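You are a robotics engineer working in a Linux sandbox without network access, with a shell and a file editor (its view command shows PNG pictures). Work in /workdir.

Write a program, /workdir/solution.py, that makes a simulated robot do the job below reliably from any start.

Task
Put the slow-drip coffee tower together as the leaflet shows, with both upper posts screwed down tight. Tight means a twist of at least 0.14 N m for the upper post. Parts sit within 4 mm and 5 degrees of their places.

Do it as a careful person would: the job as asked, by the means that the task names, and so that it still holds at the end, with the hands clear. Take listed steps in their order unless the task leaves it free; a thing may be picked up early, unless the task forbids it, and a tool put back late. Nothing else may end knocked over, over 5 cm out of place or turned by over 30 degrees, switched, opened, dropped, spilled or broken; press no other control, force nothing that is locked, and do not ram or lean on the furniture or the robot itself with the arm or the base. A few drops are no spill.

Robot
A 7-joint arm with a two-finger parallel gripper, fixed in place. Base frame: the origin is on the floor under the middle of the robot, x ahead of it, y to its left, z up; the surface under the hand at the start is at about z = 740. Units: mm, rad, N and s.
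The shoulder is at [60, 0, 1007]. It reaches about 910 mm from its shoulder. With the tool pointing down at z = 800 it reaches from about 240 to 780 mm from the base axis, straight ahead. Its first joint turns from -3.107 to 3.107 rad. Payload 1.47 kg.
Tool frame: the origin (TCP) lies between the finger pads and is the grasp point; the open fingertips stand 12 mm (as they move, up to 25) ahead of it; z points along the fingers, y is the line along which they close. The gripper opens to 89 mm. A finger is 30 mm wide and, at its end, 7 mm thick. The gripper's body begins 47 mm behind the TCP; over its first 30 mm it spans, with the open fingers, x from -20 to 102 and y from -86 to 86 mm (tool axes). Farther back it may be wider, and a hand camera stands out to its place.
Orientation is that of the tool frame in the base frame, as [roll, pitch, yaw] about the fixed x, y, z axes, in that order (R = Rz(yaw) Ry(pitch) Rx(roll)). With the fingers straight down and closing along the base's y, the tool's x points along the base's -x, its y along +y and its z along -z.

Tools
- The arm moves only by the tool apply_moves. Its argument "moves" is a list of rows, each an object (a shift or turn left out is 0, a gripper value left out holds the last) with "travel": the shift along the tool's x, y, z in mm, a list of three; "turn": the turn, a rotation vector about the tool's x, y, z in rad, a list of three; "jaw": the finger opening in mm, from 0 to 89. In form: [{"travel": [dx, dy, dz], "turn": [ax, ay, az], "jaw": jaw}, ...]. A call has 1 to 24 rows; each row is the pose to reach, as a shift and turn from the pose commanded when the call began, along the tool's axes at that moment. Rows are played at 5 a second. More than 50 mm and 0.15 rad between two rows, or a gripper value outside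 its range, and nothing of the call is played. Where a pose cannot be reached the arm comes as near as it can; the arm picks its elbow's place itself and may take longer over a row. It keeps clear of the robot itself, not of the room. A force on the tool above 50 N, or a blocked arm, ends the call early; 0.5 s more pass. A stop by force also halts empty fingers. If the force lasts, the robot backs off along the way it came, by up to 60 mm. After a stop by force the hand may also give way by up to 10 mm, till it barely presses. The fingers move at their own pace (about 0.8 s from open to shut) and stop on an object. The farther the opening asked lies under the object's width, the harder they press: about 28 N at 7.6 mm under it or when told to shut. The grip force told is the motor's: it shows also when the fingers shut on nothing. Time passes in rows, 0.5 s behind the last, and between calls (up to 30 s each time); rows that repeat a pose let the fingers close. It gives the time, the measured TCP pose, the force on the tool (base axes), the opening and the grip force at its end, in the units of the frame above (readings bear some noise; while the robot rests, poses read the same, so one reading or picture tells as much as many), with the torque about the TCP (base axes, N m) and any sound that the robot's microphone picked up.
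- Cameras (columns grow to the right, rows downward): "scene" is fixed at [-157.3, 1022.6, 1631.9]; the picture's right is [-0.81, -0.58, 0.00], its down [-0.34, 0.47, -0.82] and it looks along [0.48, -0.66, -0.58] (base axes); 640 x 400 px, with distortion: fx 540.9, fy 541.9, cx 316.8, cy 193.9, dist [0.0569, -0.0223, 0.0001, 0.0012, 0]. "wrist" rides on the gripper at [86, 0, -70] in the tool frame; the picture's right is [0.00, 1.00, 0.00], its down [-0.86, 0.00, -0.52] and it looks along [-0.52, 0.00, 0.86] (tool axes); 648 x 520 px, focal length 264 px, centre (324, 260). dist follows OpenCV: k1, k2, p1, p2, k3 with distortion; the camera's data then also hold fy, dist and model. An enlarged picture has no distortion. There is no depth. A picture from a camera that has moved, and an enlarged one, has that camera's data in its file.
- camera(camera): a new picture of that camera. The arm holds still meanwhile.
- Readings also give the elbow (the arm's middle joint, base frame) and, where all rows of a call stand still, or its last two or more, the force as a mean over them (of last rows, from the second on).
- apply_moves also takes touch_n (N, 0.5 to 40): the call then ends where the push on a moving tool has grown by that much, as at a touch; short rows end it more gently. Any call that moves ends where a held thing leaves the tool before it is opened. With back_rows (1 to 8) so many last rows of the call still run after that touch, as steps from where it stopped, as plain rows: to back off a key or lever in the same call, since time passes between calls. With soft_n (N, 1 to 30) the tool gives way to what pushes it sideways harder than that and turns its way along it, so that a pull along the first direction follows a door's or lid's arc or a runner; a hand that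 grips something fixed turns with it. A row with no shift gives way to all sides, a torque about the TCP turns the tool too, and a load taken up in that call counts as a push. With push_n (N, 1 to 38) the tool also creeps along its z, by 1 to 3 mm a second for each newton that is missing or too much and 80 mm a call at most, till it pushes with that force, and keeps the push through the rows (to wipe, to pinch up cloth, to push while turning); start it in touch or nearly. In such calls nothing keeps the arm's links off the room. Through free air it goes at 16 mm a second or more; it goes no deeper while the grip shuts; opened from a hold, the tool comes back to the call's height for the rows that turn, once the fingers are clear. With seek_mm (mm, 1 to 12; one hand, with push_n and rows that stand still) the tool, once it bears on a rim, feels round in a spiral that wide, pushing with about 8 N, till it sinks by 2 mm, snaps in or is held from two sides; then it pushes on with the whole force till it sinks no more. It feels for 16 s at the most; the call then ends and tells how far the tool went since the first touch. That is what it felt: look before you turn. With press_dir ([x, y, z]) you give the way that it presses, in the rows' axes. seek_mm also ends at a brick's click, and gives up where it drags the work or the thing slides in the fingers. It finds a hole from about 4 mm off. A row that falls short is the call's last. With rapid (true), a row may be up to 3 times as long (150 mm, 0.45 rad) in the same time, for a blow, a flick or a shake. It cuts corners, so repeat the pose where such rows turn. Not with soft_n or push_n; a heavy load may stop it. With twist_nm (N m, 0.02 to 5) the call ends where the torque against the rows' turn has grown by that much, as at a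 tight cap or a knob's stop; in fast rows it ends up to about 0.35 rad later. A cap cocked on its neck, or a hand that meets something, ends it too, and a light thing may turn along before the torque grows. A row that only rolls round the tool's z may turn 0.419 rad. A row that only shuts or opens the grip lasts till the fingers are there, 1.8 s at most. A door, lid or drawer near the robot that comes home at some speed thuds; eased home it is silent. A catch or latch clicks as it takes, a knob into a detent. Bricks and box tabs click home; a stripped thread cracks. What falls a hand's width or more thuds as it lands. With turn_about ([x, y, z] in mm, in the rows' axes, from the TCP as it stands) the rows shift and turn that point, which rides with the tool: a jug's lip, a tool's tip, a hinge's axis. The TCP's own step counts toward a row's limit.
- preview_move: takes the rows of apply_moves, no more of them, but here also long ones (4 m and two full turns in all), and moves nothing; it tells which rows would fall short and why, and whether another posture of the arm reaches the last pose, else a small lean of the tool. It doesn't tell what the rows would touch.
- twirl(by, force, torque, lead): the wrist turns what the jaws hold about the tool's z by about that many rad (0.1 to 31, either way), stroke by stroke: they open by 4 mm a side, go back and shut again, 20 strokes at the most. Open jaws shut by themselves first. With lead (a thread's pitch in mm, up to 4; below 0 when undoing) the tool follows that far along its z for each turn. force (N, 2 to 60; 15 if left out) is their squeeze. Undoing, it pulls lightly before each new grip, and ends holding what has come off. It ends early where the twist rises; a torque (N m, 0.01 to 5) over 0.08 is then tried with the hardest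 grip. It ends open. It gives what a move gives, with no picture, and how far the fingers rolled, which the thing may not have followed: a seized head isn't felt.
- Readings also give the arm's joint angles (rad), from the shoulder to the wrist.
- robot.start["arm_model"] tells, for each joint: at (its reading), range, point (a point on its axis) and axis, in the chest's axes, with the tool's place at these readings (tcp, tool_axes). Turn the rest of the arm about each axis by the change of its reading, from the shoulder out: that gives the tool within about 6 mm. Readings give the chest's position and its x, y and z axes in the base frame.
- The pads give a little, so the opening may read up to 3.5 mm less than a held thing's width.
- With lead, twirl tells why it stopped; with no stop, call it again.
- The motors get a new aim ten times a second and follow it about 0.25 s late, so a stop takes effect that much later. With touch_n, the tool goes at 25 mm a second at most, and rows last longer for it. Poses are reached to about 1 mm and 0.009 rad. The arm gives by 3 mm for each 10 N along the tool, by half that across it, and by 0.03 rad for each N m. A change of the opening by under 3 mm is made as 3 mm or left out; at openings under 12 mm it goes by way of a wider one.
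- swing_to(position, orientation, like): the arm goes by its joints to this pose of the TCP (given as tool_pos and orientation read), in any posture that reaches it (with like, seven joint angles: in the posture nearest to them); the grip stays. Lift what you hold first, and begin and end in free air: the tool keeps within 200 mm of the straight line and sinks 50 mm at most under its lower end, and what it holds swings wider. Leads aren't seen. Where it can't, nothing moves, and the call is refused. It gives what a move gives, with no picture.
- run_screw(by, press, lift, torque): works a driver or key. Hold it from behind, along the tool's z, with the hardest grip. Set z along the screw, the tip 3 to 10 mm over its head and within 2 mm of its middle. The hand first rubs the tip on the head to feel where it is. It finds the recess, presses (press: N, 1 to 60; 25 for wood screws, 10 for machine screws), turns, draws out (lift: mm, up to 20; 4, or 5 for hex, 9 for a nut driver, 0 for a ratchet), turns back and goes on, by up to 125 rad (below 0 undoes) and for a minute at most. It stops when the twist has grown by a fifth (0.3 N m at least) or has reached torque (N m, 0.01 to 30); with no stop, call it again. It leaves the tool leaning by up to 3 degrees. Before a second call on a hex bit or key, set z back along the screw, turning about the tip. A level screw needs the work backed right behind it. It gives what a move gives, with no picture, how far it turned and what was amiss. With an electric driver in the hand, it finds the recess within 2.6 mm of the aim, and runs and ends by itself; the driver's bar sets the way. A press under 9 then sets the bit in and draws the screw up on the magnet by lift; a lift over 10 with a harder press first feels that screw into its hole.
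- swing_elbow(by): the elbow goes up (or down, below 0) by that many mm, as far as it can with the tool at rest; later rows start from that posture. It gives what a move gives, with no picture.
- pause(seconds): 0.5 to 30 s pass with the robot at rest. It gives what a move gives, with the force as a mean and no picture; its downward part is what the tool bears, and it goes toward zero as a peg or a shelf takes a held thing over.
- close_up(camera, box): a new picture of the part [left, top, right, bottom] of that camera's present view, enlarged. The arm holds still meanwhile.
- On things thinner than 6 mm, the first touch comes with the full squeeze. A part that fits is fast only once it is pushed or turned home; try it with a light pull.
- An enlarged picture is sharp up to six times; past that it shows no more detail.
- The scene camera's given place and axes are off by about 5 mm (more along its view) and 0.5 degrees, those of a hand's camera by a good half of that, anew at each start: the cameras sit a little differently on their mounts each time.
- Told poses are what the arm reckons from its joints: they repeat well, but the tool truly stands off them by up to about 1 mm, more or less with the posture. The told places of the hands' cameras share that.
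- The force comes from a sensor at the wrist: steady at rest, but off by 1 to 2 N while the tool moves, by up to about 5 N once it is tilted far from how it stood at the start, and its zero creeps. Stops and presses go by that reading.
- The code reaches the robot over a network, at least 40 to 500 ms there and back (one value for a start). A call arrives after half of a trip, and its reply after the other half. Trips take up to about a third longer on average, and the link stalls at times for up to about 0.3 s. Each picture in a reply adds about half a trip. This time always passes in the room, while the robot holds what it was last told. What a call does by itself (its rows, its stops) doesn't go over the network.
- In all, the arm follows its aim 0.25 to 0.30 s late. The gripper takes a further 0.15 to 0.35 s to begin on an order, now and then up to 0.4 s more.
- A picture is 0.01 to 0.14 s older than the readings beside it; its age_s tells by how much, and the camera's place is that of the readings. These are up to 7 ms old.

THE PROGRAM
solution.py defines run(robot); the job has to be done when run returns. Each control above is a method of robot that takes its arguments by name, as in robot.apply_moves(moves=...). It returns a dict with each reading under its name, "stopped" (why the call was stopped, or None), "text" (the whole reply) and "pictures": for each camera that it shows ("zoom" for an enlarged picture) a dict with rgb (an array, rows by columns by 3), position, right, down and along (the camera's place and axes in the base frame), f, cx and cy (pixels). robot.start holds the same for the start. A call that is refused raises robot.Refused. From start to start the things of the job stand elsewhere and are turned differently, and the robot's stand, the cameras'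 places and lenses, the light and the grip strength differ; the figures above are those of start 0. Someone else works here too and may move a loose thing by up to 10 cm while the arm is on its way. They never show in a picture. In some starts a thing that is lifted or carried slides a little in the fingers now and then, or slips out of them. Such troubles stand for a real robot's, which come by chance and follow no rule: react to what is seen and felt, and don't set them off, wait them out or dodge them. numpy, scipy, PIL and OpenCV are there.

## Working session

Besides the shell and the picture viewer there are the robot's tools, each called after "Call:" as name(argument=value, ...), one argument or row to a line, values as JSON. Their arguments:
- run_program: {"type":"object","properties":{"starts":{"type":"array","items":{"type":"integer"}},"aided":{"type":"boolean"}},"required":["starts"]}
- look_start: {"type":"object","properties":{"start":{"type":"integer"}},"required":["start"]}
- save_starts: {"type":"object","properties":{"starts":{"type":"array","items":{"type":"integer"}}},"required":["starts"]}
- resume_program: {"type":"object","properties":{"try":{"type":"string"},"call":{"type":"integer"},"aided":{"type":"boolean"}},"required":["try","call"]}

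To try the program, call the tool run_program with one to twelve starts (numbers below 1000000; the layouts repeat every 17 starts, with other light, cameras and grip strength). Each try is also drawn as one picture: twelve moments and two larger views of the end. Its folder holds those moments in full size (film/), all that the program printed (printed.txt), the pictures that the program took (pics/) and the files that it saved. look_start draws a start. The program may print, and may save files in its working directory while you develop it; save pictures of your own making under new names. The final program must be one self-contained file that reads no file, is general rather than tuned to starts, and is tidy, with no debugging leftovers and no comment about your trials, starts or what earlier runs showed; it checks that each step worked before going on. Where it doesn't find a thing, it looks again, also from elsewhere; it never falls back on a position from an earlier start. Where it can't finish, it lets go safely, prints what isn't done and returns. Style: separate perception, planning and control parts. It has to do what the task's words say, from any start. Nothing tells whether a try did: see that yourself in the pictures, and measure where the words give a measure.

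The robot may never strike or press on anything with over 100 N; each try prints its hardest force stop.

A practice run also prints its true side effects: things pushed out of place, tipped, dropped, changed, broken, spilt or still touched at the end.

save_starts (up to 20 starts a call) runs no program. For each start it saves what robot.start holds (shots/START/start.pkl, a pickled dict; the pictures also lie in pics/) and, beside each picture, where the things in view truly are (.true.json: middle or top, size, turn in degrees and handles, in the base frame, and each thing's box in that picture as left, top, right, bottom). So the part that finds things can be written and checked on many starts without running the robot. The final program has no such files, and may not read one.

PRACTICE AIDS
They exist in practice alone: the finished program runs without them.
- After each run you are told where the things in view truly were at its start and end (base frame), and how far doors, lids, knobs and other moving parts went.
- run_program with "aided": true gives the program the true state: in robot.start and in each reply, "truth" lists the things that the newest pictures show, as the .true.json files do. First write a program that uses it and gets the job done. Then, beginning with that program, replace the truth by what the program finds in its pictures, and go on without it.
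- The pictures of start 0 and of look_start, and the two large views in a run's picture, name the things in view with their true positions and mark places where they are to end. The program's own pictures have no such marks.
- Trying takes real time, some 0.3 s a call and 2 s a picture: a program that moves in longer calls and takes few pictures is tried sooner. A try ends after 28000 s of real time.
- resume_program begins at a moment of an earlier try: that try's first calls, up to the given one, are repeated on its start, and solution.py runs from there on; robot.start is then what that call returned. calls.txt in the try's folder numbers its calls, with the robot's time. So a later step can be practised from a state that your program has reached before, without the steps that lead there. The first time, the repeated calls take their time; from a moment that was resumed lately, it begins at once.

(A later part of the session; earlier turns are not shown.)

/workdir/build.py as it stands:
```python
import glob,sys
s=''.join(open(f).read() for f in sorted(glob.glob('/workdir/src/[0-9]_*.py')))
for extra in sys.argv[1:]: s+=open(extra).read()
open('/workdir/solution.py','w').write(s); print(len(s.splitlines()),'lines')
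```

```bash
cd /workdir && cat src/5_workplace.py src/7_control.py; cat debug.py; cat show.sh
```

```text
# ======================================================================================
# Perception: keeping track of the workplace
# ======================================================================================

SEATED_WITHIN, UPRIGHT_WITHIN = 3.0, np.radians(4)
PLAY = 2.2                              # of a part in its seat


class Workplace:
    """What is known to be where."""

    def __init__(self):
        self.steps, self.table, self.base = leaflet(), None, None
        self.boards, self.loose, self.placed = [], [], {}

    def things(self, *but):
        return [thing for thing in (self.base, *self.boards, *self.loose, *self.placed.values())
                if thing is not None and thing not in but]

    def near(self, thing):
        """The things round this one, except those that it is made up of."""
        return [other for other in self.things(thing) if other.distance(thing.middle) < 130 + thing.kind.shape.radius
                and not (thing.kind is STAND and np.median(thing.distance(other.probes)) < 2)]

    def terrain(self, *but):
        return Terrain(self.table, self.things(*but))

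    def missing(self, kind):
        return 2 - sum(thing.kind is kind for thing in self.things())

    def bearer(self, step):
        return self.placed.get(step.support, self.base)

    def landmark(self, step):
        """What to go by in finding the step's seat: its bearer, and with the base the posts once both are on."""
        posts = sum(part.kind is POST for part in self.placed.values())
        return Thing(STAND, self.base.frame) if posts == 2 and step.support is None else self.bearer(step)

    def seat(self, step):
        """Where the step's part belongs, going by what bears it."""
        along, height = (step.support.along, step.support.height) if step.support in self.placed else (0, 0)
        return self.bearer(step).frame @ pose([step.along - along, 0, step.height - height])

    def is_seated(self, step, part, slack=1):
        off = np.linalg.norm(part.middle - Thing(step.kind, self.seat(step)).middle)
        return (off < slack * SEATED_WITHIN + THREAD_LENGTH * (step.kind is POST)
                and angle_between(part.axis, UP) < slack * UPRIGHT_WITHIN)

    def burdens(self, part):
        """The loose parts that lie on this one."""
        return [other for other in self.loose if other is not part and other.middle[2] > part.middle[2]
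                and part.distance(other.points - 3 * UP).min() < min(0, part.distance(other.points).min() - 1)]

    def blockers(self, step):
        """The loose parts that lie in the step's seat or over it."""
        seated = Thing(step.kind, self.seat(step)).points[::3]
        way = np.vstack([seated + rise * UP for rise in (2, 12, 22, 32)])
        return [part for part in self.loose if part.distance(way).min() < -1]

    def berths(self, part):
        """Poses to set a part aside in, the handiest first: upright, tipped to right itself, lying, or as it is."""
        kind, berths = part.kind, []
        for board, (x, y) in product(self.boards if kind.spout else (), HOLDERS):
            holder = Thing(kind, board.frame @ pose([BOARDS[board.kind] * x, y, HOLDER_TOP - kind.entry]))
            if all(other.distance(holder.middle) > 55 for other in self.loose if other is not part):
                berths.append(holder.frame)
        terrain, attitudes = self.terrain(part), []
        spot = terrain.open_spot()
        tilts = sorted({0, kind.rights_from / 2, kind.rights_from}) * (not kind.spout) + [90, 120] * kind.round
        for tilt in np.radians(tilts):
            yaws = heading(spot) + np.radians([90, -90, 135, -135, 180, 0] if tilt or not kind.round else [0])
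            attitudes += [rotation(yaw * UP) @ rotation(tilt * (Y if kind.round else X)) for yaw in yaws]
        for axes in attitudes + [part.frame[:3, :3]]:
            thing = Thing(kind, pose(axes=axes))
            thing.frame = shifted(thing.frame, spot - [*thing.middle[:2], thing.points[:, 2].min()])
            berths += [thing.frame] * bool(terrain.room(thing.points + 5 * UP))
        return berths

    def move_tower(self, frame):
        if frame[:3, 0] @ self.base.frame[:3, 0] < 0:
            frame = frame @ turned(np.pi * UP)
        motion = level_with(frame, self.base.frame) @ inverse(self.base.frame)
        for thing in (self.base, *self.placed.values()):
            thing.frame = motion @ thing.frame

    def go_by(self, step, landmark):
        """Takes in where the step's landmark has been seen; beyond a part's play, the whole tower has moved."""
        motion = landmark.middle - self.landmark(step).middle
        if step.support is None:
            self.move_tower(landmark.frame)
        elif np.linalg.norm(motion[:2]) > PLAY:
            self.move_tower(shifted(self.base.frame, motion))
        self.bearer(step).frame = level_with(landmark.frame, self.bearer(step).frame)

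    def has_left_its_seat(self, step, views):
        """Whether the views speak plainly against a placed part being where it was put."""
        part = self.placed[step]
        others = self.near(part)
        views = nearest_views(views, part, others)
        if len(views) < 2 or any(later.support is step for later in self.placed):
            return False
        there, seen = refine(part, views, FIXED, others, (2, 1)), refit(part, views, others)
        if self.is_seated(step, seen, slack=2) or np.linalg.norm(seen.middle - part.middle) < SEATED_WITHIN:
            return seen.score < 0.6 * FOUND
        return there.score < 0.5 * FOUND or seen.score > max(FOUND, there.score + 0.1)

    def perches(self):
        """Spots on the tower on which a fallen part may have come to lie."""
        spots = []
        for step, part in self.placed.items():
            top = part.kind.shape.points[:, 2].max()
            if part.kind is SHELF:
                spots += [*apply(part.frame, lattice(spread(-110, 110, 22), (-11, 11), [top]))]
            elif not any(later.support is step for later in self.placed):
                spots += [*apply(part.frame, lattice([0], [0], spread(max(0, top - 30), top - 5, 15)))]
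        return spots[::-1]

    def review(self, views, hints=(), least=FOUND):
        """Brings all this up to date from new views: refits what is there, strikes what is gone and seeks it."""
        base = Thing(BASE, self.base.frame)
        for base in [base] if confirm(base, views, self.near(self.base)) else self.table.find(BASE, 1, views, []):
            self.move_tower(base.frame)
        for board in self.boards:
            confirm(board, views, self.near(board))
        for step in reversed(self.steps):
            if step in self.placed and self.has_left_its_seat(step, views):
                self.loose.append(self.placed.pop(step))
        lost = [part for part in self.loose if not confirm(part, views, self.near(part))]
        self.loose = [part for part in self.loose if part not in lost]
        for kind in filter(self.missing, PARTS):
            self.look_for(kind, views, [part.footing for part in lost if part.kind is kind] + [*hints], least)
        for step in self.steps:
            if step not in self.placed and step.support in (None, *self.placed):
                for part in [part for part in self.loose if part.kind is step.kind and self.is_seated(step, part)][:1]:
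                    self.loose.remove(part)
                    self.placed[step] = Thing(step.kind, self.seat(step))

    def verify(self, part, close_views, views):
        """Strikes a faintly seen part unless closer views bear it out, and seeks another in its stead."""
        others = self.near(part)
        seen, close_views = part, nearest_views(close_views, part, others)
        if len(close_views) > 1:
            seen = turned_about(refit(part, close_views, others), close_views, others)
            singly = [refine(seen, [view], NEARLY_FIXED, others, (3, 2, 1)).score for view in close_views]
            seen.score = max(seen.score, np.median(singly))
            seen = self.table.judged(seen, close_views, others)
        if seen.score > FOUND + 0.05 * (seen is not part):
            part.frame, part.score = seen.frame, BEYOND_DOUBT
        else:
            self.loose.remove(part)
            self.table.refuted.append(part)
            self.look_for(part.kind, close_views + views, [part.footing], FOUND)

    def look_for(self, kind, views, spots, least):
        """Looks for the missing parts of a kind, first at these spots."""
        if kind is POST:
            pegs = [apply(board.frame, np.array([BOARDS[board.kind] * PEG[0], PEG[1], 0])) for board in self.boards]
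            spots += [peg for peg in pegs if all(thing.distance(peg + 50 * UP) > 0 for thing in self.loose)]
        found = self.table.find(kind, self.missing(kind), views, self.things(), spots, least)
        self.loose += found
        if kind is SHELF and len(self.boards) < 2:
            boards = [self.table.board_under(shelf, views) for shelf in found]
            self.boards += [board for board in boards if board.score > 0.6 * FOUND]


# ======================================================================================
# Control
# ======================================================================================

class Trouble(Exception):
    """Something has not gone as planned."""


class OutOfReach(Trouble):
    """The arm could not go all the way, though nothing stopped it."""


class Arm:
    """The robot's moves and the hand's readings.

    Rows count from the pose last commanded, which the hand only reaches to within a millimetre. That pose,
    the aim, is reckoned from the rows sent and from the readings since the last stop.
    """

    def __init__(self, robot):
        self.robot = robot
        self.note(robot.start)
        self.reckon()

    def note(self, reply):
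        self.tool, self.joints = tool_pose(reply), np.array(reply["joint angles"])
        self.opening, self.force = reply["opening"], np.array(reply["wrist_force"])
        return reply

    def reckon(self, sent=None):
        if sent is None or self.off_by(sent) > 3:
            self.aim, self.readings = self.tool, 1
        else:
            self.readings = min(self.readings + 1, 8)
            self.aim = between(sent, self.tool, 1 / self.readings)

    def off_by(self, target):
        return apart(self.tool, target)

    def play(self, poses, **options):
        """Plays the poses as rows; gives why they were stopped, if they were."""
        while poses:
            batch, poses = poses[:24], poses[24:]
            steps = [inverse(self.aim) @ target for target in batch]
            rows = [{"travel": step[:3, 3].tolist(), "turn": turn_of(step).tolist()} for step in steps]
            stopped = self.note(self.robot.apply_moves(moves=rows, **options))["stopped"]
            self.reckon(None if stopped else batch[-1])
            if stopped or (poses and self.off_by(batch[-1]) > 8):
                return stopped
        return None

    def follow(self, path):
        """Goes along a path through free air, easing in and out."""
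        if not path:
            return
        fine = [tool for a, b in zip([self.aim] + path, path) for tool in line(a, b, STEP_SHIFT / 8, STEP_TURN / 8)]
        rows = [fine[k] for k in range(min(3, len(fine) - 1), len(fine) - 3, 8)] + fine[-3:-2] + fine[-1:]
        stopped = self.play(rows)
        if stopped:
            raise Trouble(f"a move was stopped ({stopped})")
        if self.off_by(path[-1]) > 15:
            raise OutOfReach("a move fell short")

    def feel(self, path, step=5.0, touch=6.0):
        """Goes slowly along a path; tells whether it was stopped short of the end, as by a touch."""
        rows = [tool for a, b in zip([self.aim] + path, path) for tool in line(a, b, step, 0.04)]
        return self.play(rows, touch_n=touch) is not None or self.off_by(path[-1]) > 8

    def lower(self, home, touch=5.0):
        """Lowers the hand till it bears on something, giving way to lead-ins; tells how far short of home it is."""
        goal, short = shifted(home, -4 * UP), np.inf
        while True:
            self.feel([goal], 1.5, touch)
            before, short = short, (self.tool - home)[2, 3]
            if short < 1.5 or short > before - 0.7:
                return short
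            goal[:2, 3] = self.tool[:2, 3]

    def seek(self, home, push):
        """Feels round for the hole under the hand and presses down there; tells how far short of home it ends."""
        down = -UP @ self.aim[:3, :3]
        self.note(self.robot.apply_moves(moves=4 * [{}], push_n=push, seek_mm=3.0, press_dir=down.tolist()))
        self.reckon()
        return (self.tool - home)[2, 3]

    def jaw(self, opening):
        self.note(self.robot.apply_moves(moves=[{"jaw": float(opening)}]))

    def swing(self, tool, joints):
        """Goes by the joints to a pose, in the posture nearest to these; tells whether the robot would."""
        angles = Rotation.from_matrix(tool[:3, :3]).as_euler("xyz")
        try:
            reply = self.note(self.robot.swing_to(position=tool[:3, 3].tolist(), orientation=angles.tolist(),
                                                  like=joints.tolist()))
        except self.robot.Refused:
            return False
        self.aim, self.readings = (self.tool, 1) if reply["stopped"] else (tool, 4)
        return not reply["stopped"]

    def repose(self, joints):
        """Brings the arm back to a posture that it has strayed from, by small steps and with the tool in place."""
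        if abs(self.joints[2]) > 0.45 or abs(self.joints[4] - joints[4]) > 1.5:
            for like in np.linspace(self.joints, joints, 2 + int(np.abs(joints - self.joints).max() / 0.4))[1:]:
                self.swing(self.aim, like)

    def travel(self, leg):
        """Follows poses through open air in their postures, a few at a time where the wrist is nearly straight."""
        while leg:
            count = next((k + 1 for k, (_, joints) in enumerate(leg)
                          if abs(joints[5]) < 0.5 and np.abs(joints - leg[0][1]).max() > 0.35), len(leg))
            self.repose(leg[0][1])
            self.follow([tool for tool, _ in leg[:count]])
            self.repose(leg[count - 1][1])
            leg = leg[count:]

    def unwind(self):
        """Rolls the wrist back to the middle of its range."""
        self.follow([self.aim @ turned(-share * self.joints[6] * UP) for share in (0.5, 1.0)])

    def twirl(self, **arguments):
        reply = self.note(self.robot.twirl(**arguments))
        self.reckon()
        return reply


class Camera:
    """The hand camera."""

    def __init__(self, robot, arm):
        self.robot, self.arm, self.correction = robot, arm, np.eye(4)
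        picture = robot.start["pictures"]["wrist"]
        self.mount = inverse(arm.tool) @ camera_pose(picture)
        self.focal, self.centre = picture["f"], np.array([picture["cx"], picture["cy"]])
        self.size = np.array(picture["rgb"].shape[1::-1])

    def sight_from(self, tool):
        return Sight(tool @ self.mount @ self.correction, self.focal, self.centre, self.size, tool, self.arm.opening)

    def whole(self, aim):
        picture = self.robot.camera(camera="wrist")["pictures"]["wrist"]
        return View(picture, self.mount, self.correction, self.arm.opening, aim)

    def close_up(self, points, border):
        """An enlarged picture of these points and so many mm round them."""
        sight, aim = self.sight_from(self.arm.tool), points.mean(0)
        pixels, border = sight.project(points), border * self.focal / max(sight.depth(aim), 30)
        low, high = (np.clip(corner, 0, self.size) for corner in (pixels.min(0) - border, pixels.max(0) + border))
        extent = self.size * np.clip(((high - low) / self.size).max(), 0.2, 1)
        corner = np.clip((low + high - extent) / 2, 0, self.size - extent)
        picture = self.robot.close_up(camera="wrist", box=[*corner.tolist(), *(corner + extent).tolist()])
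        return View(picture["pictures"]["zoom"], self.mount, self.correction, self.arm.opening, aim)


# ---- development hooks
import pickle, time, traceback, os
np.set_printoptions(precision=2, suppress=True, linewidth=170)
LOG = open("log.txt", "w"); SHOTS = []; JOB = []; DEPTH = [0]; DUMPS = []
def log(*a):
    print(f"[{JOB[0].arm.time if JOB else 0:.0f} {time.process_time():.0f} c{CALLS[0]}]", *a, file=LOG, flush=True)
CALLS = [0]
def wrap(cls, name):
    def deco(f):
        orig = getattr(cls, name)
        setattr(cls, name, lambda *a, **k: f(orig, *a, **k))
    return deco
def gwrap(name):
    def deco(f):
        orig = globals()[name]
        globals()[name] = lambda *a, **k: f(orig, *a, **k)
    return deco
@wrap(Job, "__init__")
def _(orig, self, robot):
    orig(self, robot); JOB.append(self)
@wrap(Arm, "note")
def _(orig, self, reply):
    self.time = reply["time_s"]; self.reply = reply; CALLS[0] += bool(JOB)
    st = reply["stopped"]
    extra = [l for l in reply["text"].split("\n") if l.split(":")[0] not in ("time_s", "tool_pos", "orientation", "wrist_force", "mean force", "moment", "opening", "finger_force", "joint angles", "elbow", "chest position", "chest axes", "stopped", "joints allow a turn about the tool's z of") and not l.endswith("can: row 1")]
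    extra = [l[:200] for l in extra if not l.startswith(("stopped in row", "truth", "stops so far"))]
    if JOB and (extra or (st and "by as much as was asked" not in st)): log("  NOTE:", st, extra, reply["wrist_force"], reply["tool_pos"], reply["opening"])
    return orig(self, reply)
@wrap(View, "__init__")
def _(orig, self, picture, mount, correction, opening, aim):
    orig(self, picture, mount, correction, opening, aim); self.number = len(SHOTS); CALLS[0] += 1
    j = JOB[0]
    SHOTS.append({**{k: v for k, v in picture.items() if k != "rgb"}, "mount": mount, "opening": opening, "aim": aim, "q": j.arm.joints, "hold": j.hold and (j.hold.kind.name, j.hold.frame)})
def brief(t): return f"{t.kind.name} {t.middle.round(1)} tilt {np.degrees(angle_between(t.axis, UP)):.1f} score {t.score:.2f}"
def pack(t): return (t.kind.name, BOARDS.get(t.kind, 0), t.frame, t.score)
def state():
    j = JOB[0]; w = j.place
    return dict(correction=j.camera.correction, table={**w.table.__dict__, "refuted": []}, base=pack(w.base), boards=[pack(t) for t in w.boards], loose=[pack(t) for t in w.loose],
                placed=[(s.kind.name, s.along, s.height, pack(t)) for s, t in w.placed.items()], mount=j.camera.mount, tight=[s.along for s in j.tight])
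FITS = []
def dump(name, **more):
    pickle.dump(dict(truth=TRUTH, shots=SHOTS, fits=FITS, start={k: v for k, v in JOB[0].arm.robot.start.items() if k != "pictures"}, **state(), **more), open(name, "wb"))
@wrap(Workplace, "review")
def _(orig, self, views, *more):
    n = len(DUMPS); DUMPS.append(n); dump(f"before{n}.pkl", views=[v.number for v in views]); known = self.things()
    orig(self, views, *more); log(f"review {n} views {views[0].number}-{views[-1].number} base", self.base.frame[:3, 3], "mount", JOB[0].camera.correction[:3, 3], "missing", [k.name for k in PARTS if self.missing(k)])
    for t in self.things():
        if t not in known and t.kind not in BOARDS or n == 0: log("    new", brief(t))
    for t in known:
        if t not in self.things() and t.kind not in BOARDS: log("    gone", brief(t))
    if n == 0: dump("survey.pkl")
    try:
        for t in truths(views).values():
            if t["name"].split()[-1] in [k.name for k in PARTS] and min(np.linalg.norm(o.middle - t["centre"]) for o in self.things()) > 5: log("    UNKNOWN", t["name"], t["centre"], t["yaw"], t["tilt"])
        if not JOB[0].pending():
            for t in truths(views).values(): log("    TRUE", t["name"], apply(inverse(self.base.frame), np.array(t["centre"])).round(1), t["tilt"])
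    except Exception: log(traceback.format_exc(), str(TRUTH.get(views[0].number))[:300])
def truths(views):
    lists = [TRUTH.get(v.number) or [] for v in views]
    return {(t["name"], tuple(t["centre"])): t for l in lists for t in (l["things"] if isinstance(l, dict) else l) if "centre" in t}
@wrap(Workplace, "has_left_its_seat")
def _(orig, self, step, views):
    r = orig(self, step, views); part = self.placed[step]; others = self.near(part); vs = nearest_views(views, part, others)
    if len(vs) > 1 and (r or not JOB[0].pending()): log("    left", r, step.kind.name, step.along, f"there {refine(part, vs, FIXED, others, (2, 1)).score:.2f}", diff(part, refit(part, vs, others)))
    return r
@wrap(Job, "set_down")
def _(orig, self, frame, stance):
    log("  set down", frame[:3, 3], frame[:3, 2]); return orig(self, frame, stance)
@wrap(Arm, "seek")
def _(orig, self, home, push):
    r = orig(self, home, push); log("    SEEK", push, "to", (self.tool - home)[:3, 3], self.opening); return r
def diff(a, b): return f"d {b.middle - a.middle} {np.degrees(turn_of(b.frame @ inverse(a.frame))).round(1)} score {b.score:.2f}"
@gwrap("measure")
def _(orig, thing, views, others, stiffness):
    r = orig(thing, views, others, stiffness); FITS.append(("measure", [v.number for v in views], pack(r or thing), [pack(o) for o in others]))
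    log("    measure", thing.kind.name, [v.number for v in views], r and diff(thing, r)); return r
@gwrap("refit_in_hand")
def _(orig, held, view):
    r = orig(held, view); FITS.append(("hand", [view.number], pack(r), [pack(held)])); R = view.tool[:3, :3]
    big = np.linalg.norm(r.points - held.points, axis=1).max() > 2.5
    log("    SLID" if big else "    hand", view.number, f"d {(r.middle - held.middle) @ R} {np.degrees(turn_of(r.frame @ inverse(held.frame)) @ R).round(1)} score {r.score:.2f}"); return r
@wrap(Workplace, "is_seated")
def _(orig, self, step, part, slack=1):
    r = orig(self, step, part, slack)
    if slack == 1 and part not in self.loose and step not in self.placed: log("    seated", r, diff(Thing(step.kind, self.seat(step)), part))
    return r
@wrap(Job, "fit")
def _(orig, self, step):
    log("STEP", step.kind.name, step.along); return orig(self, step)
@wrap(Job, "take")
def _(orig, self, part, tr):
    h = tr.hold; log(f"  take {brief(part)} costs {h.cost:.1f} {tr.pick.cost:.1f} {tr.place.cost:.1f} foot {h.frame[:3, 3]} ax {h.frame[:3, 2]}")
    orig(self, part, tr); log("    taken", self.arm.opening)
@wrap(Arm, "lower")
def _(orig, self, home, touch=5.0):
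    a, c = (self.tool - home)[:3, 3], CALLS[0]; r = orig(self, home, touch)
    if touch > 5: log("    SEEK straight", touch, a[2].round(1), r.round(1))
    pass; log("    lower from", a, "to", (self.tool - home)[:3, 3], "calls", CALLS[0] - c, self.opening); return r
@wrap(Job, "feel_plate")
def _(orig, self):
    r = orig(self); log("plate felt", round(r - PLATE, 2), "seen", self.place.base.frame[2, 3].round(2)); return r
@wrap(Job, "report")
def _(orig, self, trouble):
    log("TROUBLE", trouble, self.arm.tool[:3, 3], self.arm.opening); DUMPS.append(0); dump(f"trouble{len(DUMPS)}.pkl")
    TROUBLES.append(str(trouble))
    if len(TROUBLES) > MAXT[0] or (len(TROUBLES) > 3 and len(set(TROUBLES[-4:])) == 1 and "slipped" not in TROUBLES[-1]): raise RuntimeError("too many troubles")
TROUBLES = []; MAXT = [14]
@wrap(Arm, "swing")
def _(orig, self, tool, joints):
    q = self.joints; r = orig(self, tool, joints)
    if not r or np.abs(q - joints).max() > 0.45 and JOB[0].has_bearings: log("    swing", r, q, joints)
    return r
TRUTH = {}
@wrap(Camera, "close_up")
def _(orig, self, points, border):
    if type(self.robot).__name__ != "R":
        class R:
            wrapped = True
            def __init__(s, r): s.r = r
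            def __getattr__(s, n): return getattr(s.r, n)
            def close_up(s, **k):
                reply = s.r.close_up(**k); TRUTH[len(SHOTS)] = reply.get("truth"); return reply
        self.robot = R(self.robot)
    return orig(self, points, border)
_run = run
def run(robot):
    try: _run(robot)
    except Exception: log(traceback.format_exc()); print(traceback.format_exc()[-120:])
    finally: dump("end.pkl"); log("end"); print(len(TROUBLES), "troubles")
@wrap(Job, "nudge")
def _(orig, self, part, path):
    log("  set down NUDGE", brief(part), (path[2] - path[1])[:3, 3], path[1][:3, 2]); return orig(self, part, path)
@wrap(Job, "finish")
def _(orig, self):
    import resource; log("memory", resource.getrusage(resource.RUSAGE_SELF).ru_maxrss // 1024); return orig(self)
@wrap(Workplace, "verify")
def _(orig, self, part, close, views):
    known, b = self.things(), brief(part); orig(self, part, close, views); log("    verify", [v.number for v in close], b, "->", f"{part.score:.2f}" if part in self.loose else "gone")
    for t in self.things():
        if t not in known: log("    new", brief(t))
@wrap(Job, "carry_toward")
def _(orig, self, goal):
    a, t = self.arm.tool[:3, 3], self.arm.time; orig(self, goal); log(f"    carried {np.linalg.norm((self.arm.tool[:3, 3] - a)[:2]):.0f} left {np.linalg.norm((self.arm.tool - goal)[:2, 3]):.0f} z {self.arm.tool[2, 3]:.0f} {self.arm.time - t:.0f}s")
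@wrap(Planner, "inward")
def _(orig, self, start, body, terrain):
    r = orig(self, start, body, terrain); m = lambda t: round(float(terrain.table.margins[plan_cells(t[:3, 3])]))
    if r or m(start) < 100: log("    inward", JOB[0].hold.kind.name, m(start), r and (m(r[1]), (r[1] - start)[:3, 3].round()))
    return r
grep "INJECT\|TROUBLE\|UNKNOWN\|  new\|gone\|review\|set down\|left True\|^[A-Za-z]*Error\|SLID\|SEEK" $1/log.txt | awk '/review 0/{skip=1;next} /review|INJECT|TROUBLE|SLID|SEEK|set down/{skip=0} !skip' | grep -v "injected slipped" | grep -v "review.*missing \[\]" | sed 's/ base \[.*missing/ missing/; s/ [0-9]* c[0-9]*\]/]/; s/a move fell short (stopped in row [0-9]*: the held thing left the tool[^)]*)/LOST/; s/  */ /g' | cut -c1-110
```

```bash
cd /workdir && awk '$2>1040 && $2<1200' runs/028_start251/calls.txt | tr '\n' ';' | sed 's/apply_moves/am/g; s/close_up/CU/g' | cut -c1-2500; echo; ls runs/028_start251/pics | sed -n '1,6p'; ls runs/028_start251/film
```

```text
478 1040.6 s am;479 1042.0 s am;480 1043.3 s am;481 1045.3 s am;482 1047.3 s am;483 1051.0 s am;484 1052.8 s am;485 1052.8 s CU;486 1054.7 s am;487 1054.8 s CU;488 1057.4 s am;489 1059.1 s am;490 1060.6 s am;491 1062.3 s am;492 1063.9 s am;493 1069.3 s am;494 1071.4 s am;495 1071.5 s CU;496 1074.6 s am;497 1075.6 s swing_to;498 1076.9 s swing_to;499 1077.0 s CU;500 1077.3 s CU;501 1078.7 s swing_to;502 1080.0 s swing_to;503 1081.7 s am;504 1082.5 s am;505 1083.8 s swing_to;506 1084.8 s swing_to;507 1089.2 s am;508 1092.9 s am;509 1092.9 s CU;510 1096.5 s am;511 1096.6 s CU;512 1099.9 s am;513 1100.9 s swing_to;514 1102.0 s swing_to;515 1102.0 s CU;516 1105.7 s am;517 1105.8 s CU;518 1137.3 s am;519 1137.4 s CU;520 1141.4 s am;521 1142.9 s am;522 1144.0 s am;523 1144.1 s CU;524 1145.6 s am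;525 1147.0 s am;526 1148.1 s swing_to;527 1149.1 s swing_to;528 1150.5 s am;529 1151.7 s am;530 1151.7 s CU;531 1153.6 s am;532 1154.6 s swing_to;533 1155.8 s swing_to;534 1158.4 s am;535 1158.4 s CU;536 1191.6 s am;537 1191.7 s CU;538 1194.6 s am;539 1196.1 s am;540 1197.1 s am;541 1197.1 s CU;542 1198.6 s am;

000_scene.json
000_scene.png
000_wrist.json
000_wrist.png
002_wrist.json
002_wrist.png
00_0s.png
01_61s.png
02_103s.png
03_204s.png
04_287s.png
05_462s.png
06_773s.png
07_1137s.png
08_1329s.png
09_1647s.png
10_1928s.png
11_2347s.png
```

```bash
cd /workdir && cat > mont.py <<'E'
import sys,glob,cv2,numpy as np
run,out,nums=sys.argv[1],sys.argv[2],sys.argv[3:]
ims=[]
for n in nums:
    f=glob.glob(f'{run}/pics/{int(n):03d}_*.png')
    im=cv2.resize(cv2.imread(f[0]),(432,346),interpolation=cv2.INTER_AREA); cv2.putText(im,n,(5,20),0,0.7,(0,255,255),2); ims.append(im)
while len(ims)%3: ims.append(0*ims[0])
cv2.imwrite(out,np.vstack([np.hstack(ims[i:i+3]) for i in range(0,len(ims),3)]))
E
ls runs/028_start251/pics/*.png | sed 's/.*\///; s/_.*//' | sort -n | awk '$1>470 && $1<640' | tr '\n' ' '; python3 mont.py runs/028_start251 tmp/m.png 485 487 495 499 509 511 515 517 519
```

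```text
472 473 476 481 488 491 506 511 512 519 524 532 534 543 547 548 557 559 563 565 568 572 579 584 586 590 598 602 607 609 617 624 628 635 639 Traceback (most recent call last):
  File "/workdir/mont.py", line 6, in <module>
    im=cv2.resize(cv2.imread(f[0]),(432,346),interpolation=cv2.INTER_AREA); cv2.putText(im,n,(5,20),0,0.7,(0,255,255),2); ims.append(im)
                             ~^^^
IndexError: list index out of range
```

View /workdir/tmp/m.png

```text
The path /workdir/tmp/m.png does not exist. Please provide a valid path.
```

```bash
cd /workdir && cat > mont.py <<'E'
import sys,glob,cv2,numpy as np,os
run,out,nums=sys.argv[1],sys.argv[2],sys.argv[3:]
files=sorted([f for f in glob.glob(f'{run}/pics/*.png') if not os.path.basename(f).startswith('000_')],key=lambda f:int(os.path.basename(f).split('_')[0]))
calls=[int(l.split()[0]) for l in open(f'{run}/calls.txt') if l.split()[-1] in('close_up','camera')]
print(len(files),len(calls))
m=dict(zip(calls,files)); ims=[]
for n in nums:
    n=min(m,key=lambda c:abs(c-int(n)))
    im=cv2.resize(cv2.imread(m[n]),(432,346),interpolation=cv2.INTER_AREA); cv2.putText(im,f'{n} v{calls.index(n)}',(5,20),0,0.7,(0,255,255),2); ims.append(im)
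while len(ims)%3: ims.append(0*ims[0])
cv2.imwrite(out,np.vstack([np.hstack(ims[i:i+3]) for i in range(0,len(ims),3)]))
E
python3 mont.py runs/028_start251 tmp/m.png 485 487 495 499 509 511 515 517 519
```

```text
293 293
```

View /workdir/tmp/m.png

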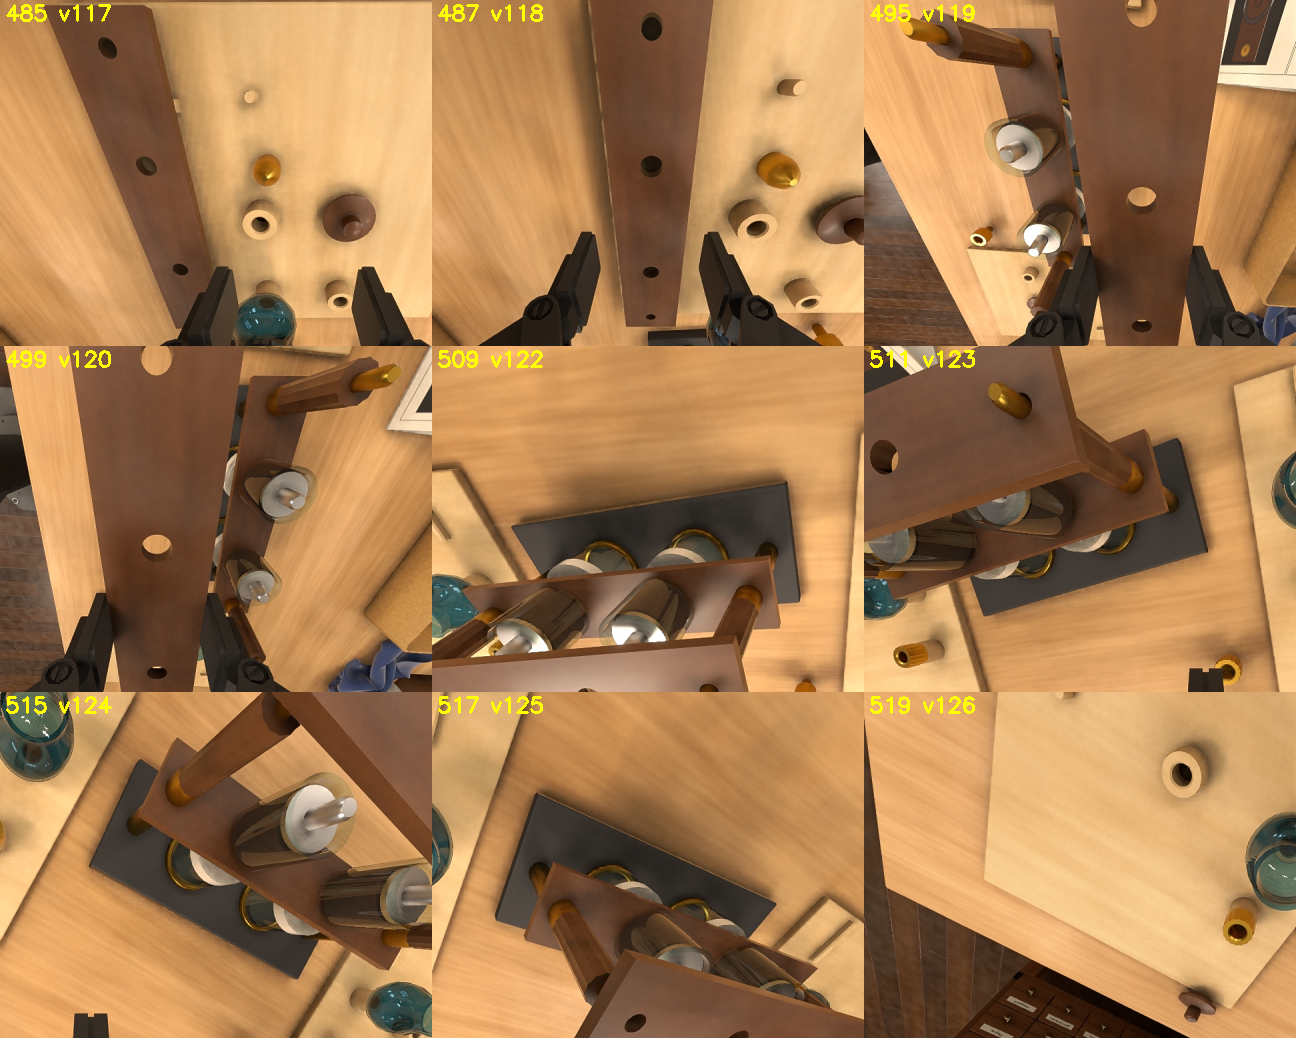

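```bash
cd /workdir && awk '$2>1380 && $2<2850 && $4=="close_up"{printf "%s:%d ",$1,$2}' runs/028_start257/calls.txt
```

```text
552:1388 554:1390 555:1391 558:1395 563:1405 567:1443 569:1445 575:1455 581:1469 583:1473 587:1479 589:1483 591:1487 596:1496 613:1518 617:1526 620:1536 622:1539 633:1559 635:1561 636:1561 641:1571 646:1581 653:1605 655:1607 663:1623 665:1626 666:1627 669:1632 674:1642 678:1658 680:1660 687:1674 689:1677 690:1677 693:1682 698:1691 702:1699 704:1702 710:1715 712:1718 713:1718 716:1723 721:1733 726:1742 728:1744 736:1760 738:1762 739:1763 742:1767 747:1778 752:1787 755:1791 765:1812 767:1815 768:1815 771:1820 776:1829 781:1838 784:1842 792:1860 794:1862 795:1863 798:1867 803:1876 805:1878 807:1882 809:1884 811:1887 813:1891 816:1904 821:1913 831:1936 835:1942 841:1951 844:1957 848:1963 853:1972 856:1975 858:1979 868:2039 872:2045 879:2056 883:2062 885:2078 888:2082 895:2093 899:2101 907:2143 911:2149 917:2159 921:2166 923:2177 927:2185 933:2195 937:2202 947:2255 951:2260 957:2270 961:2278 964:2294 967:2297 971:2307 973:2309 977:2346 979:2349 981:2354 985:2359 987:2363 989:2367 994:2375 996:2379 1000:2385 1004:2391 1007:2397 1011:2403 1013:2437 1015:2439 1021:2451 1024:2454 1027:2487 1029:2491 1031:2494 1033:2496 1035:2500 1038:2536 1040:2539 1044:2546 1046:2550 1048:2553 1050:2556 1055:2563 1060:2573 1062:2577 1064:2581 1068:2589 1070:2592 1074:2598 1078:2605 1084:2614 1086:2617 1088:2620 1090:2623 1094:2630 1096:2634 1098:2638 1100:2641 1102:2646 1104:2650 1108:2656 1110:2658 1118:2672 1121:2677 1123:2681 1126:2686 1131:2694 1133:2697 1135:2718 1144:2732 1150:2742 1153:2745 1156:2777 1158:2780 1162:2787 1164:2790 1166:2794 1168:2797 1173:2805 1175:2808 1177:2813 1180:2818 1184:2825 1186:2828 
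```

```bash
cd /workdir && python3 mont.py runs/028_start257 tmp/m.png 680 687 690 693 698 704 710 713 716 736 803 805 807 809 811
```

```text
358 358
```

View /workdir/tmp/m.png

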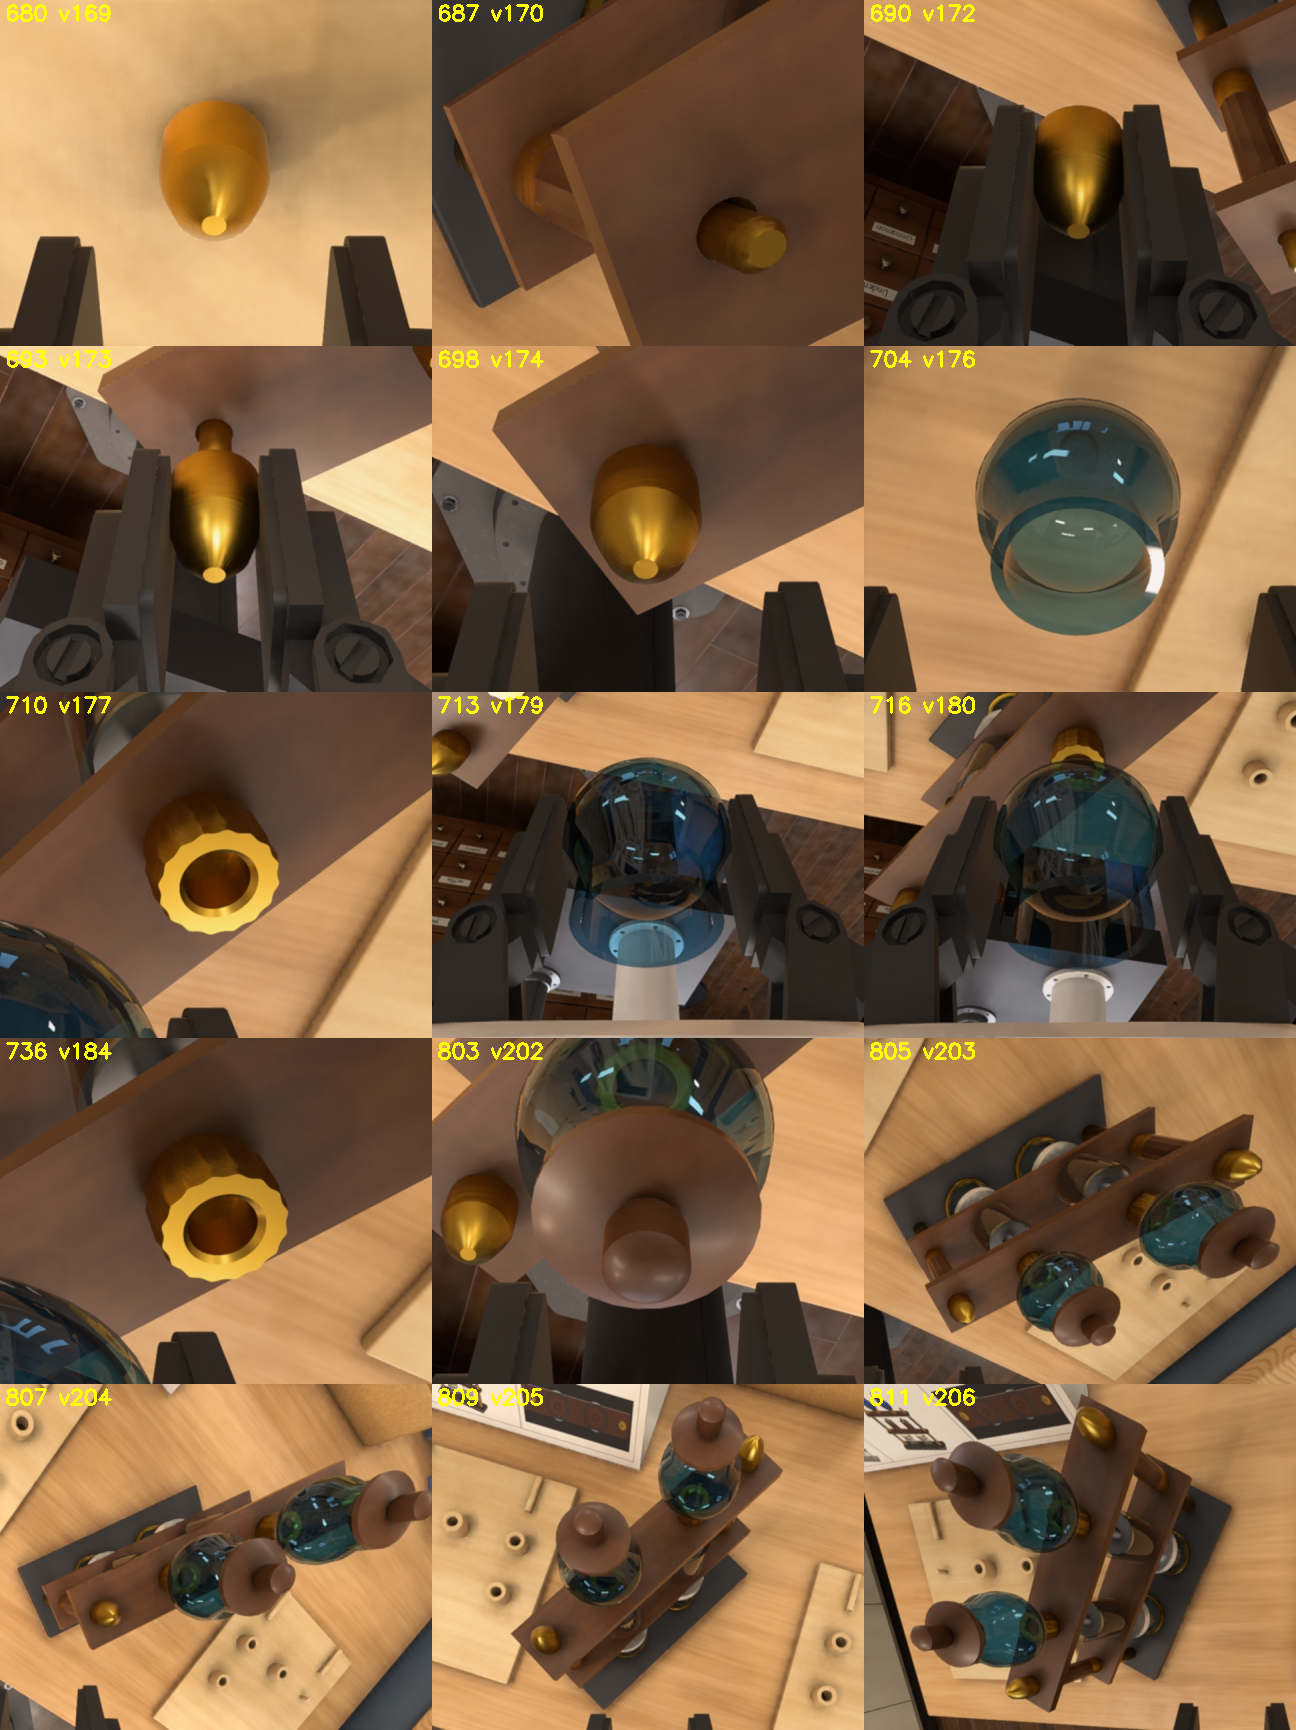

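```bash
cd /workdir && python3 mont.py runs/028_start257 tmp/m.png 655 663 665 666 669 674 813 816 821 831 835 841 844 848 853
```

```text
358 358
```

View /workdir/tmp/m.png

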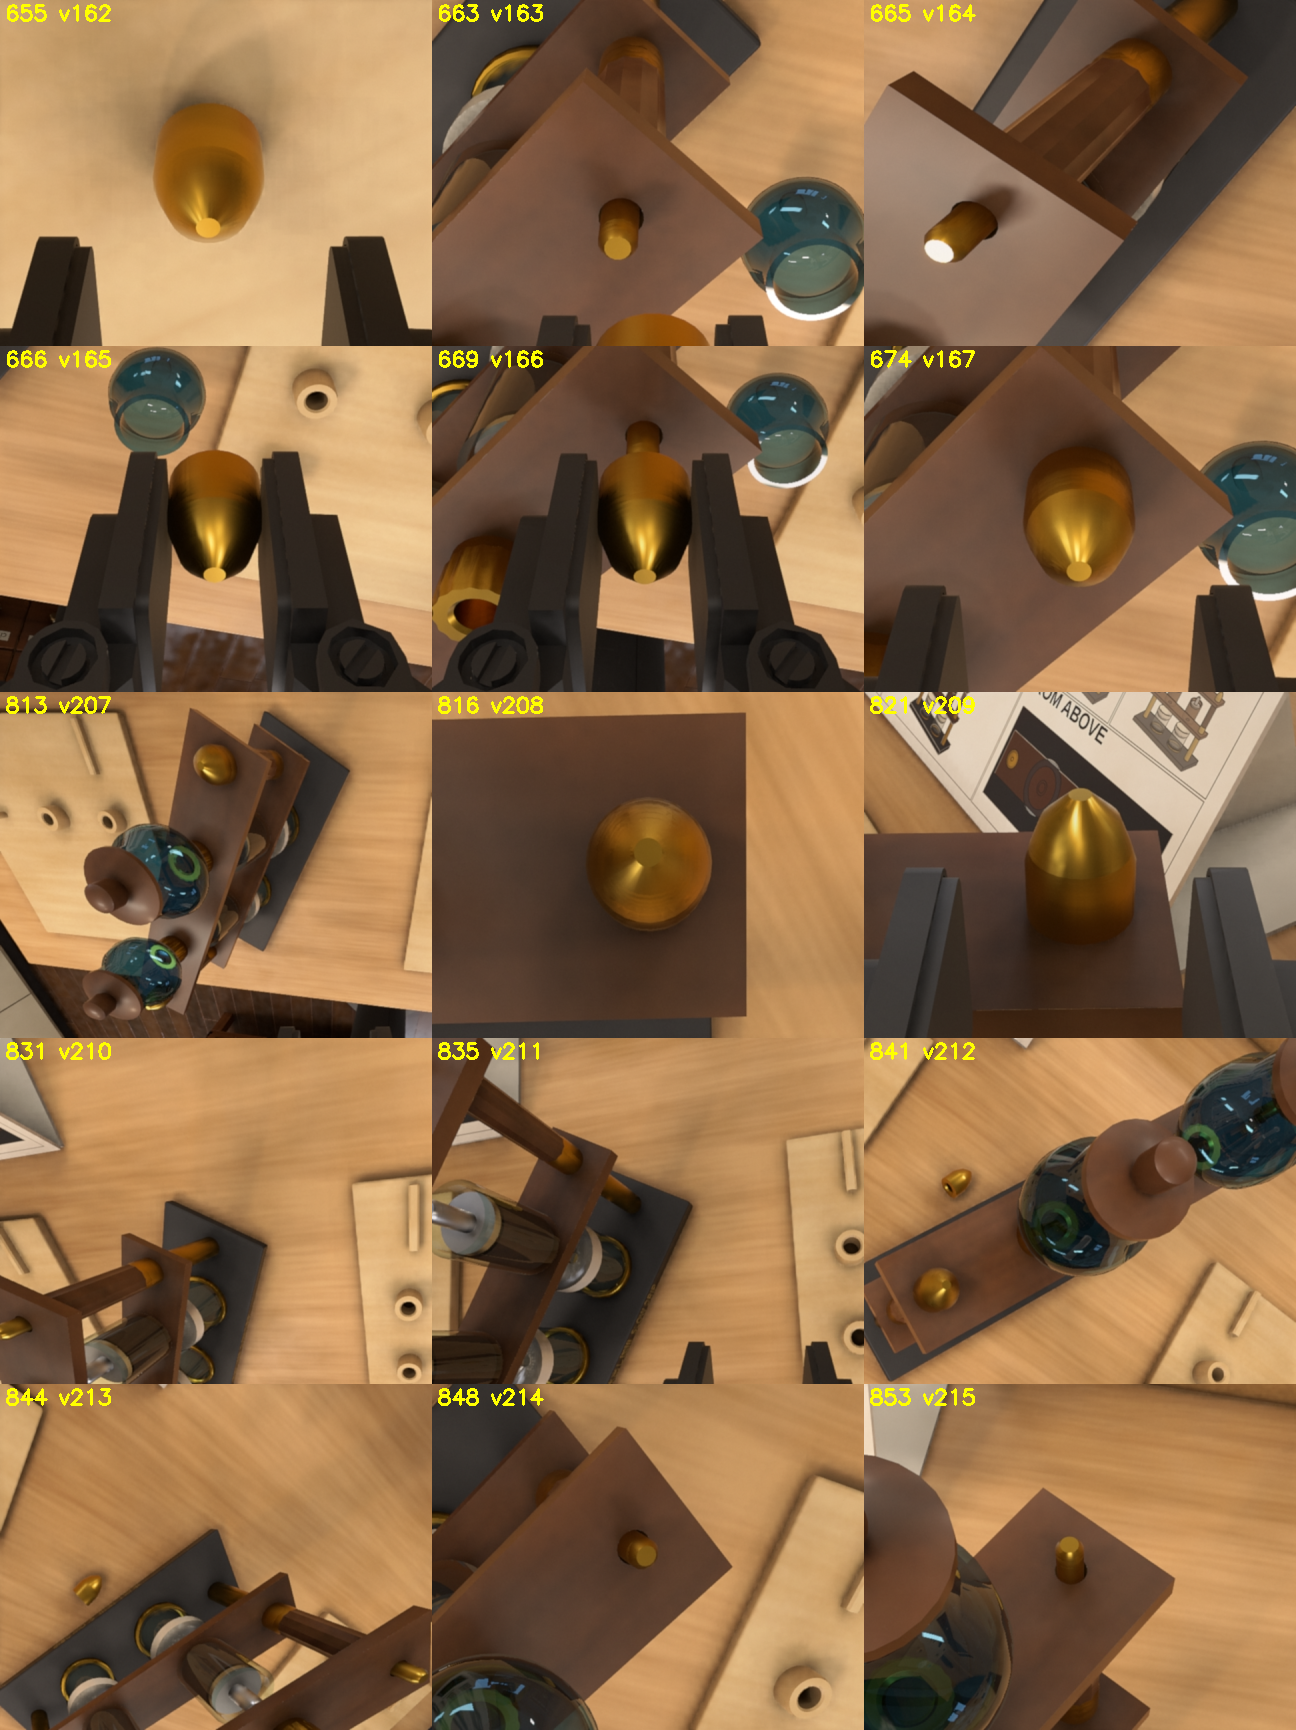

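```bash
cd /workdir && python3 build.py debug.py
```

```text
2476 lines
```

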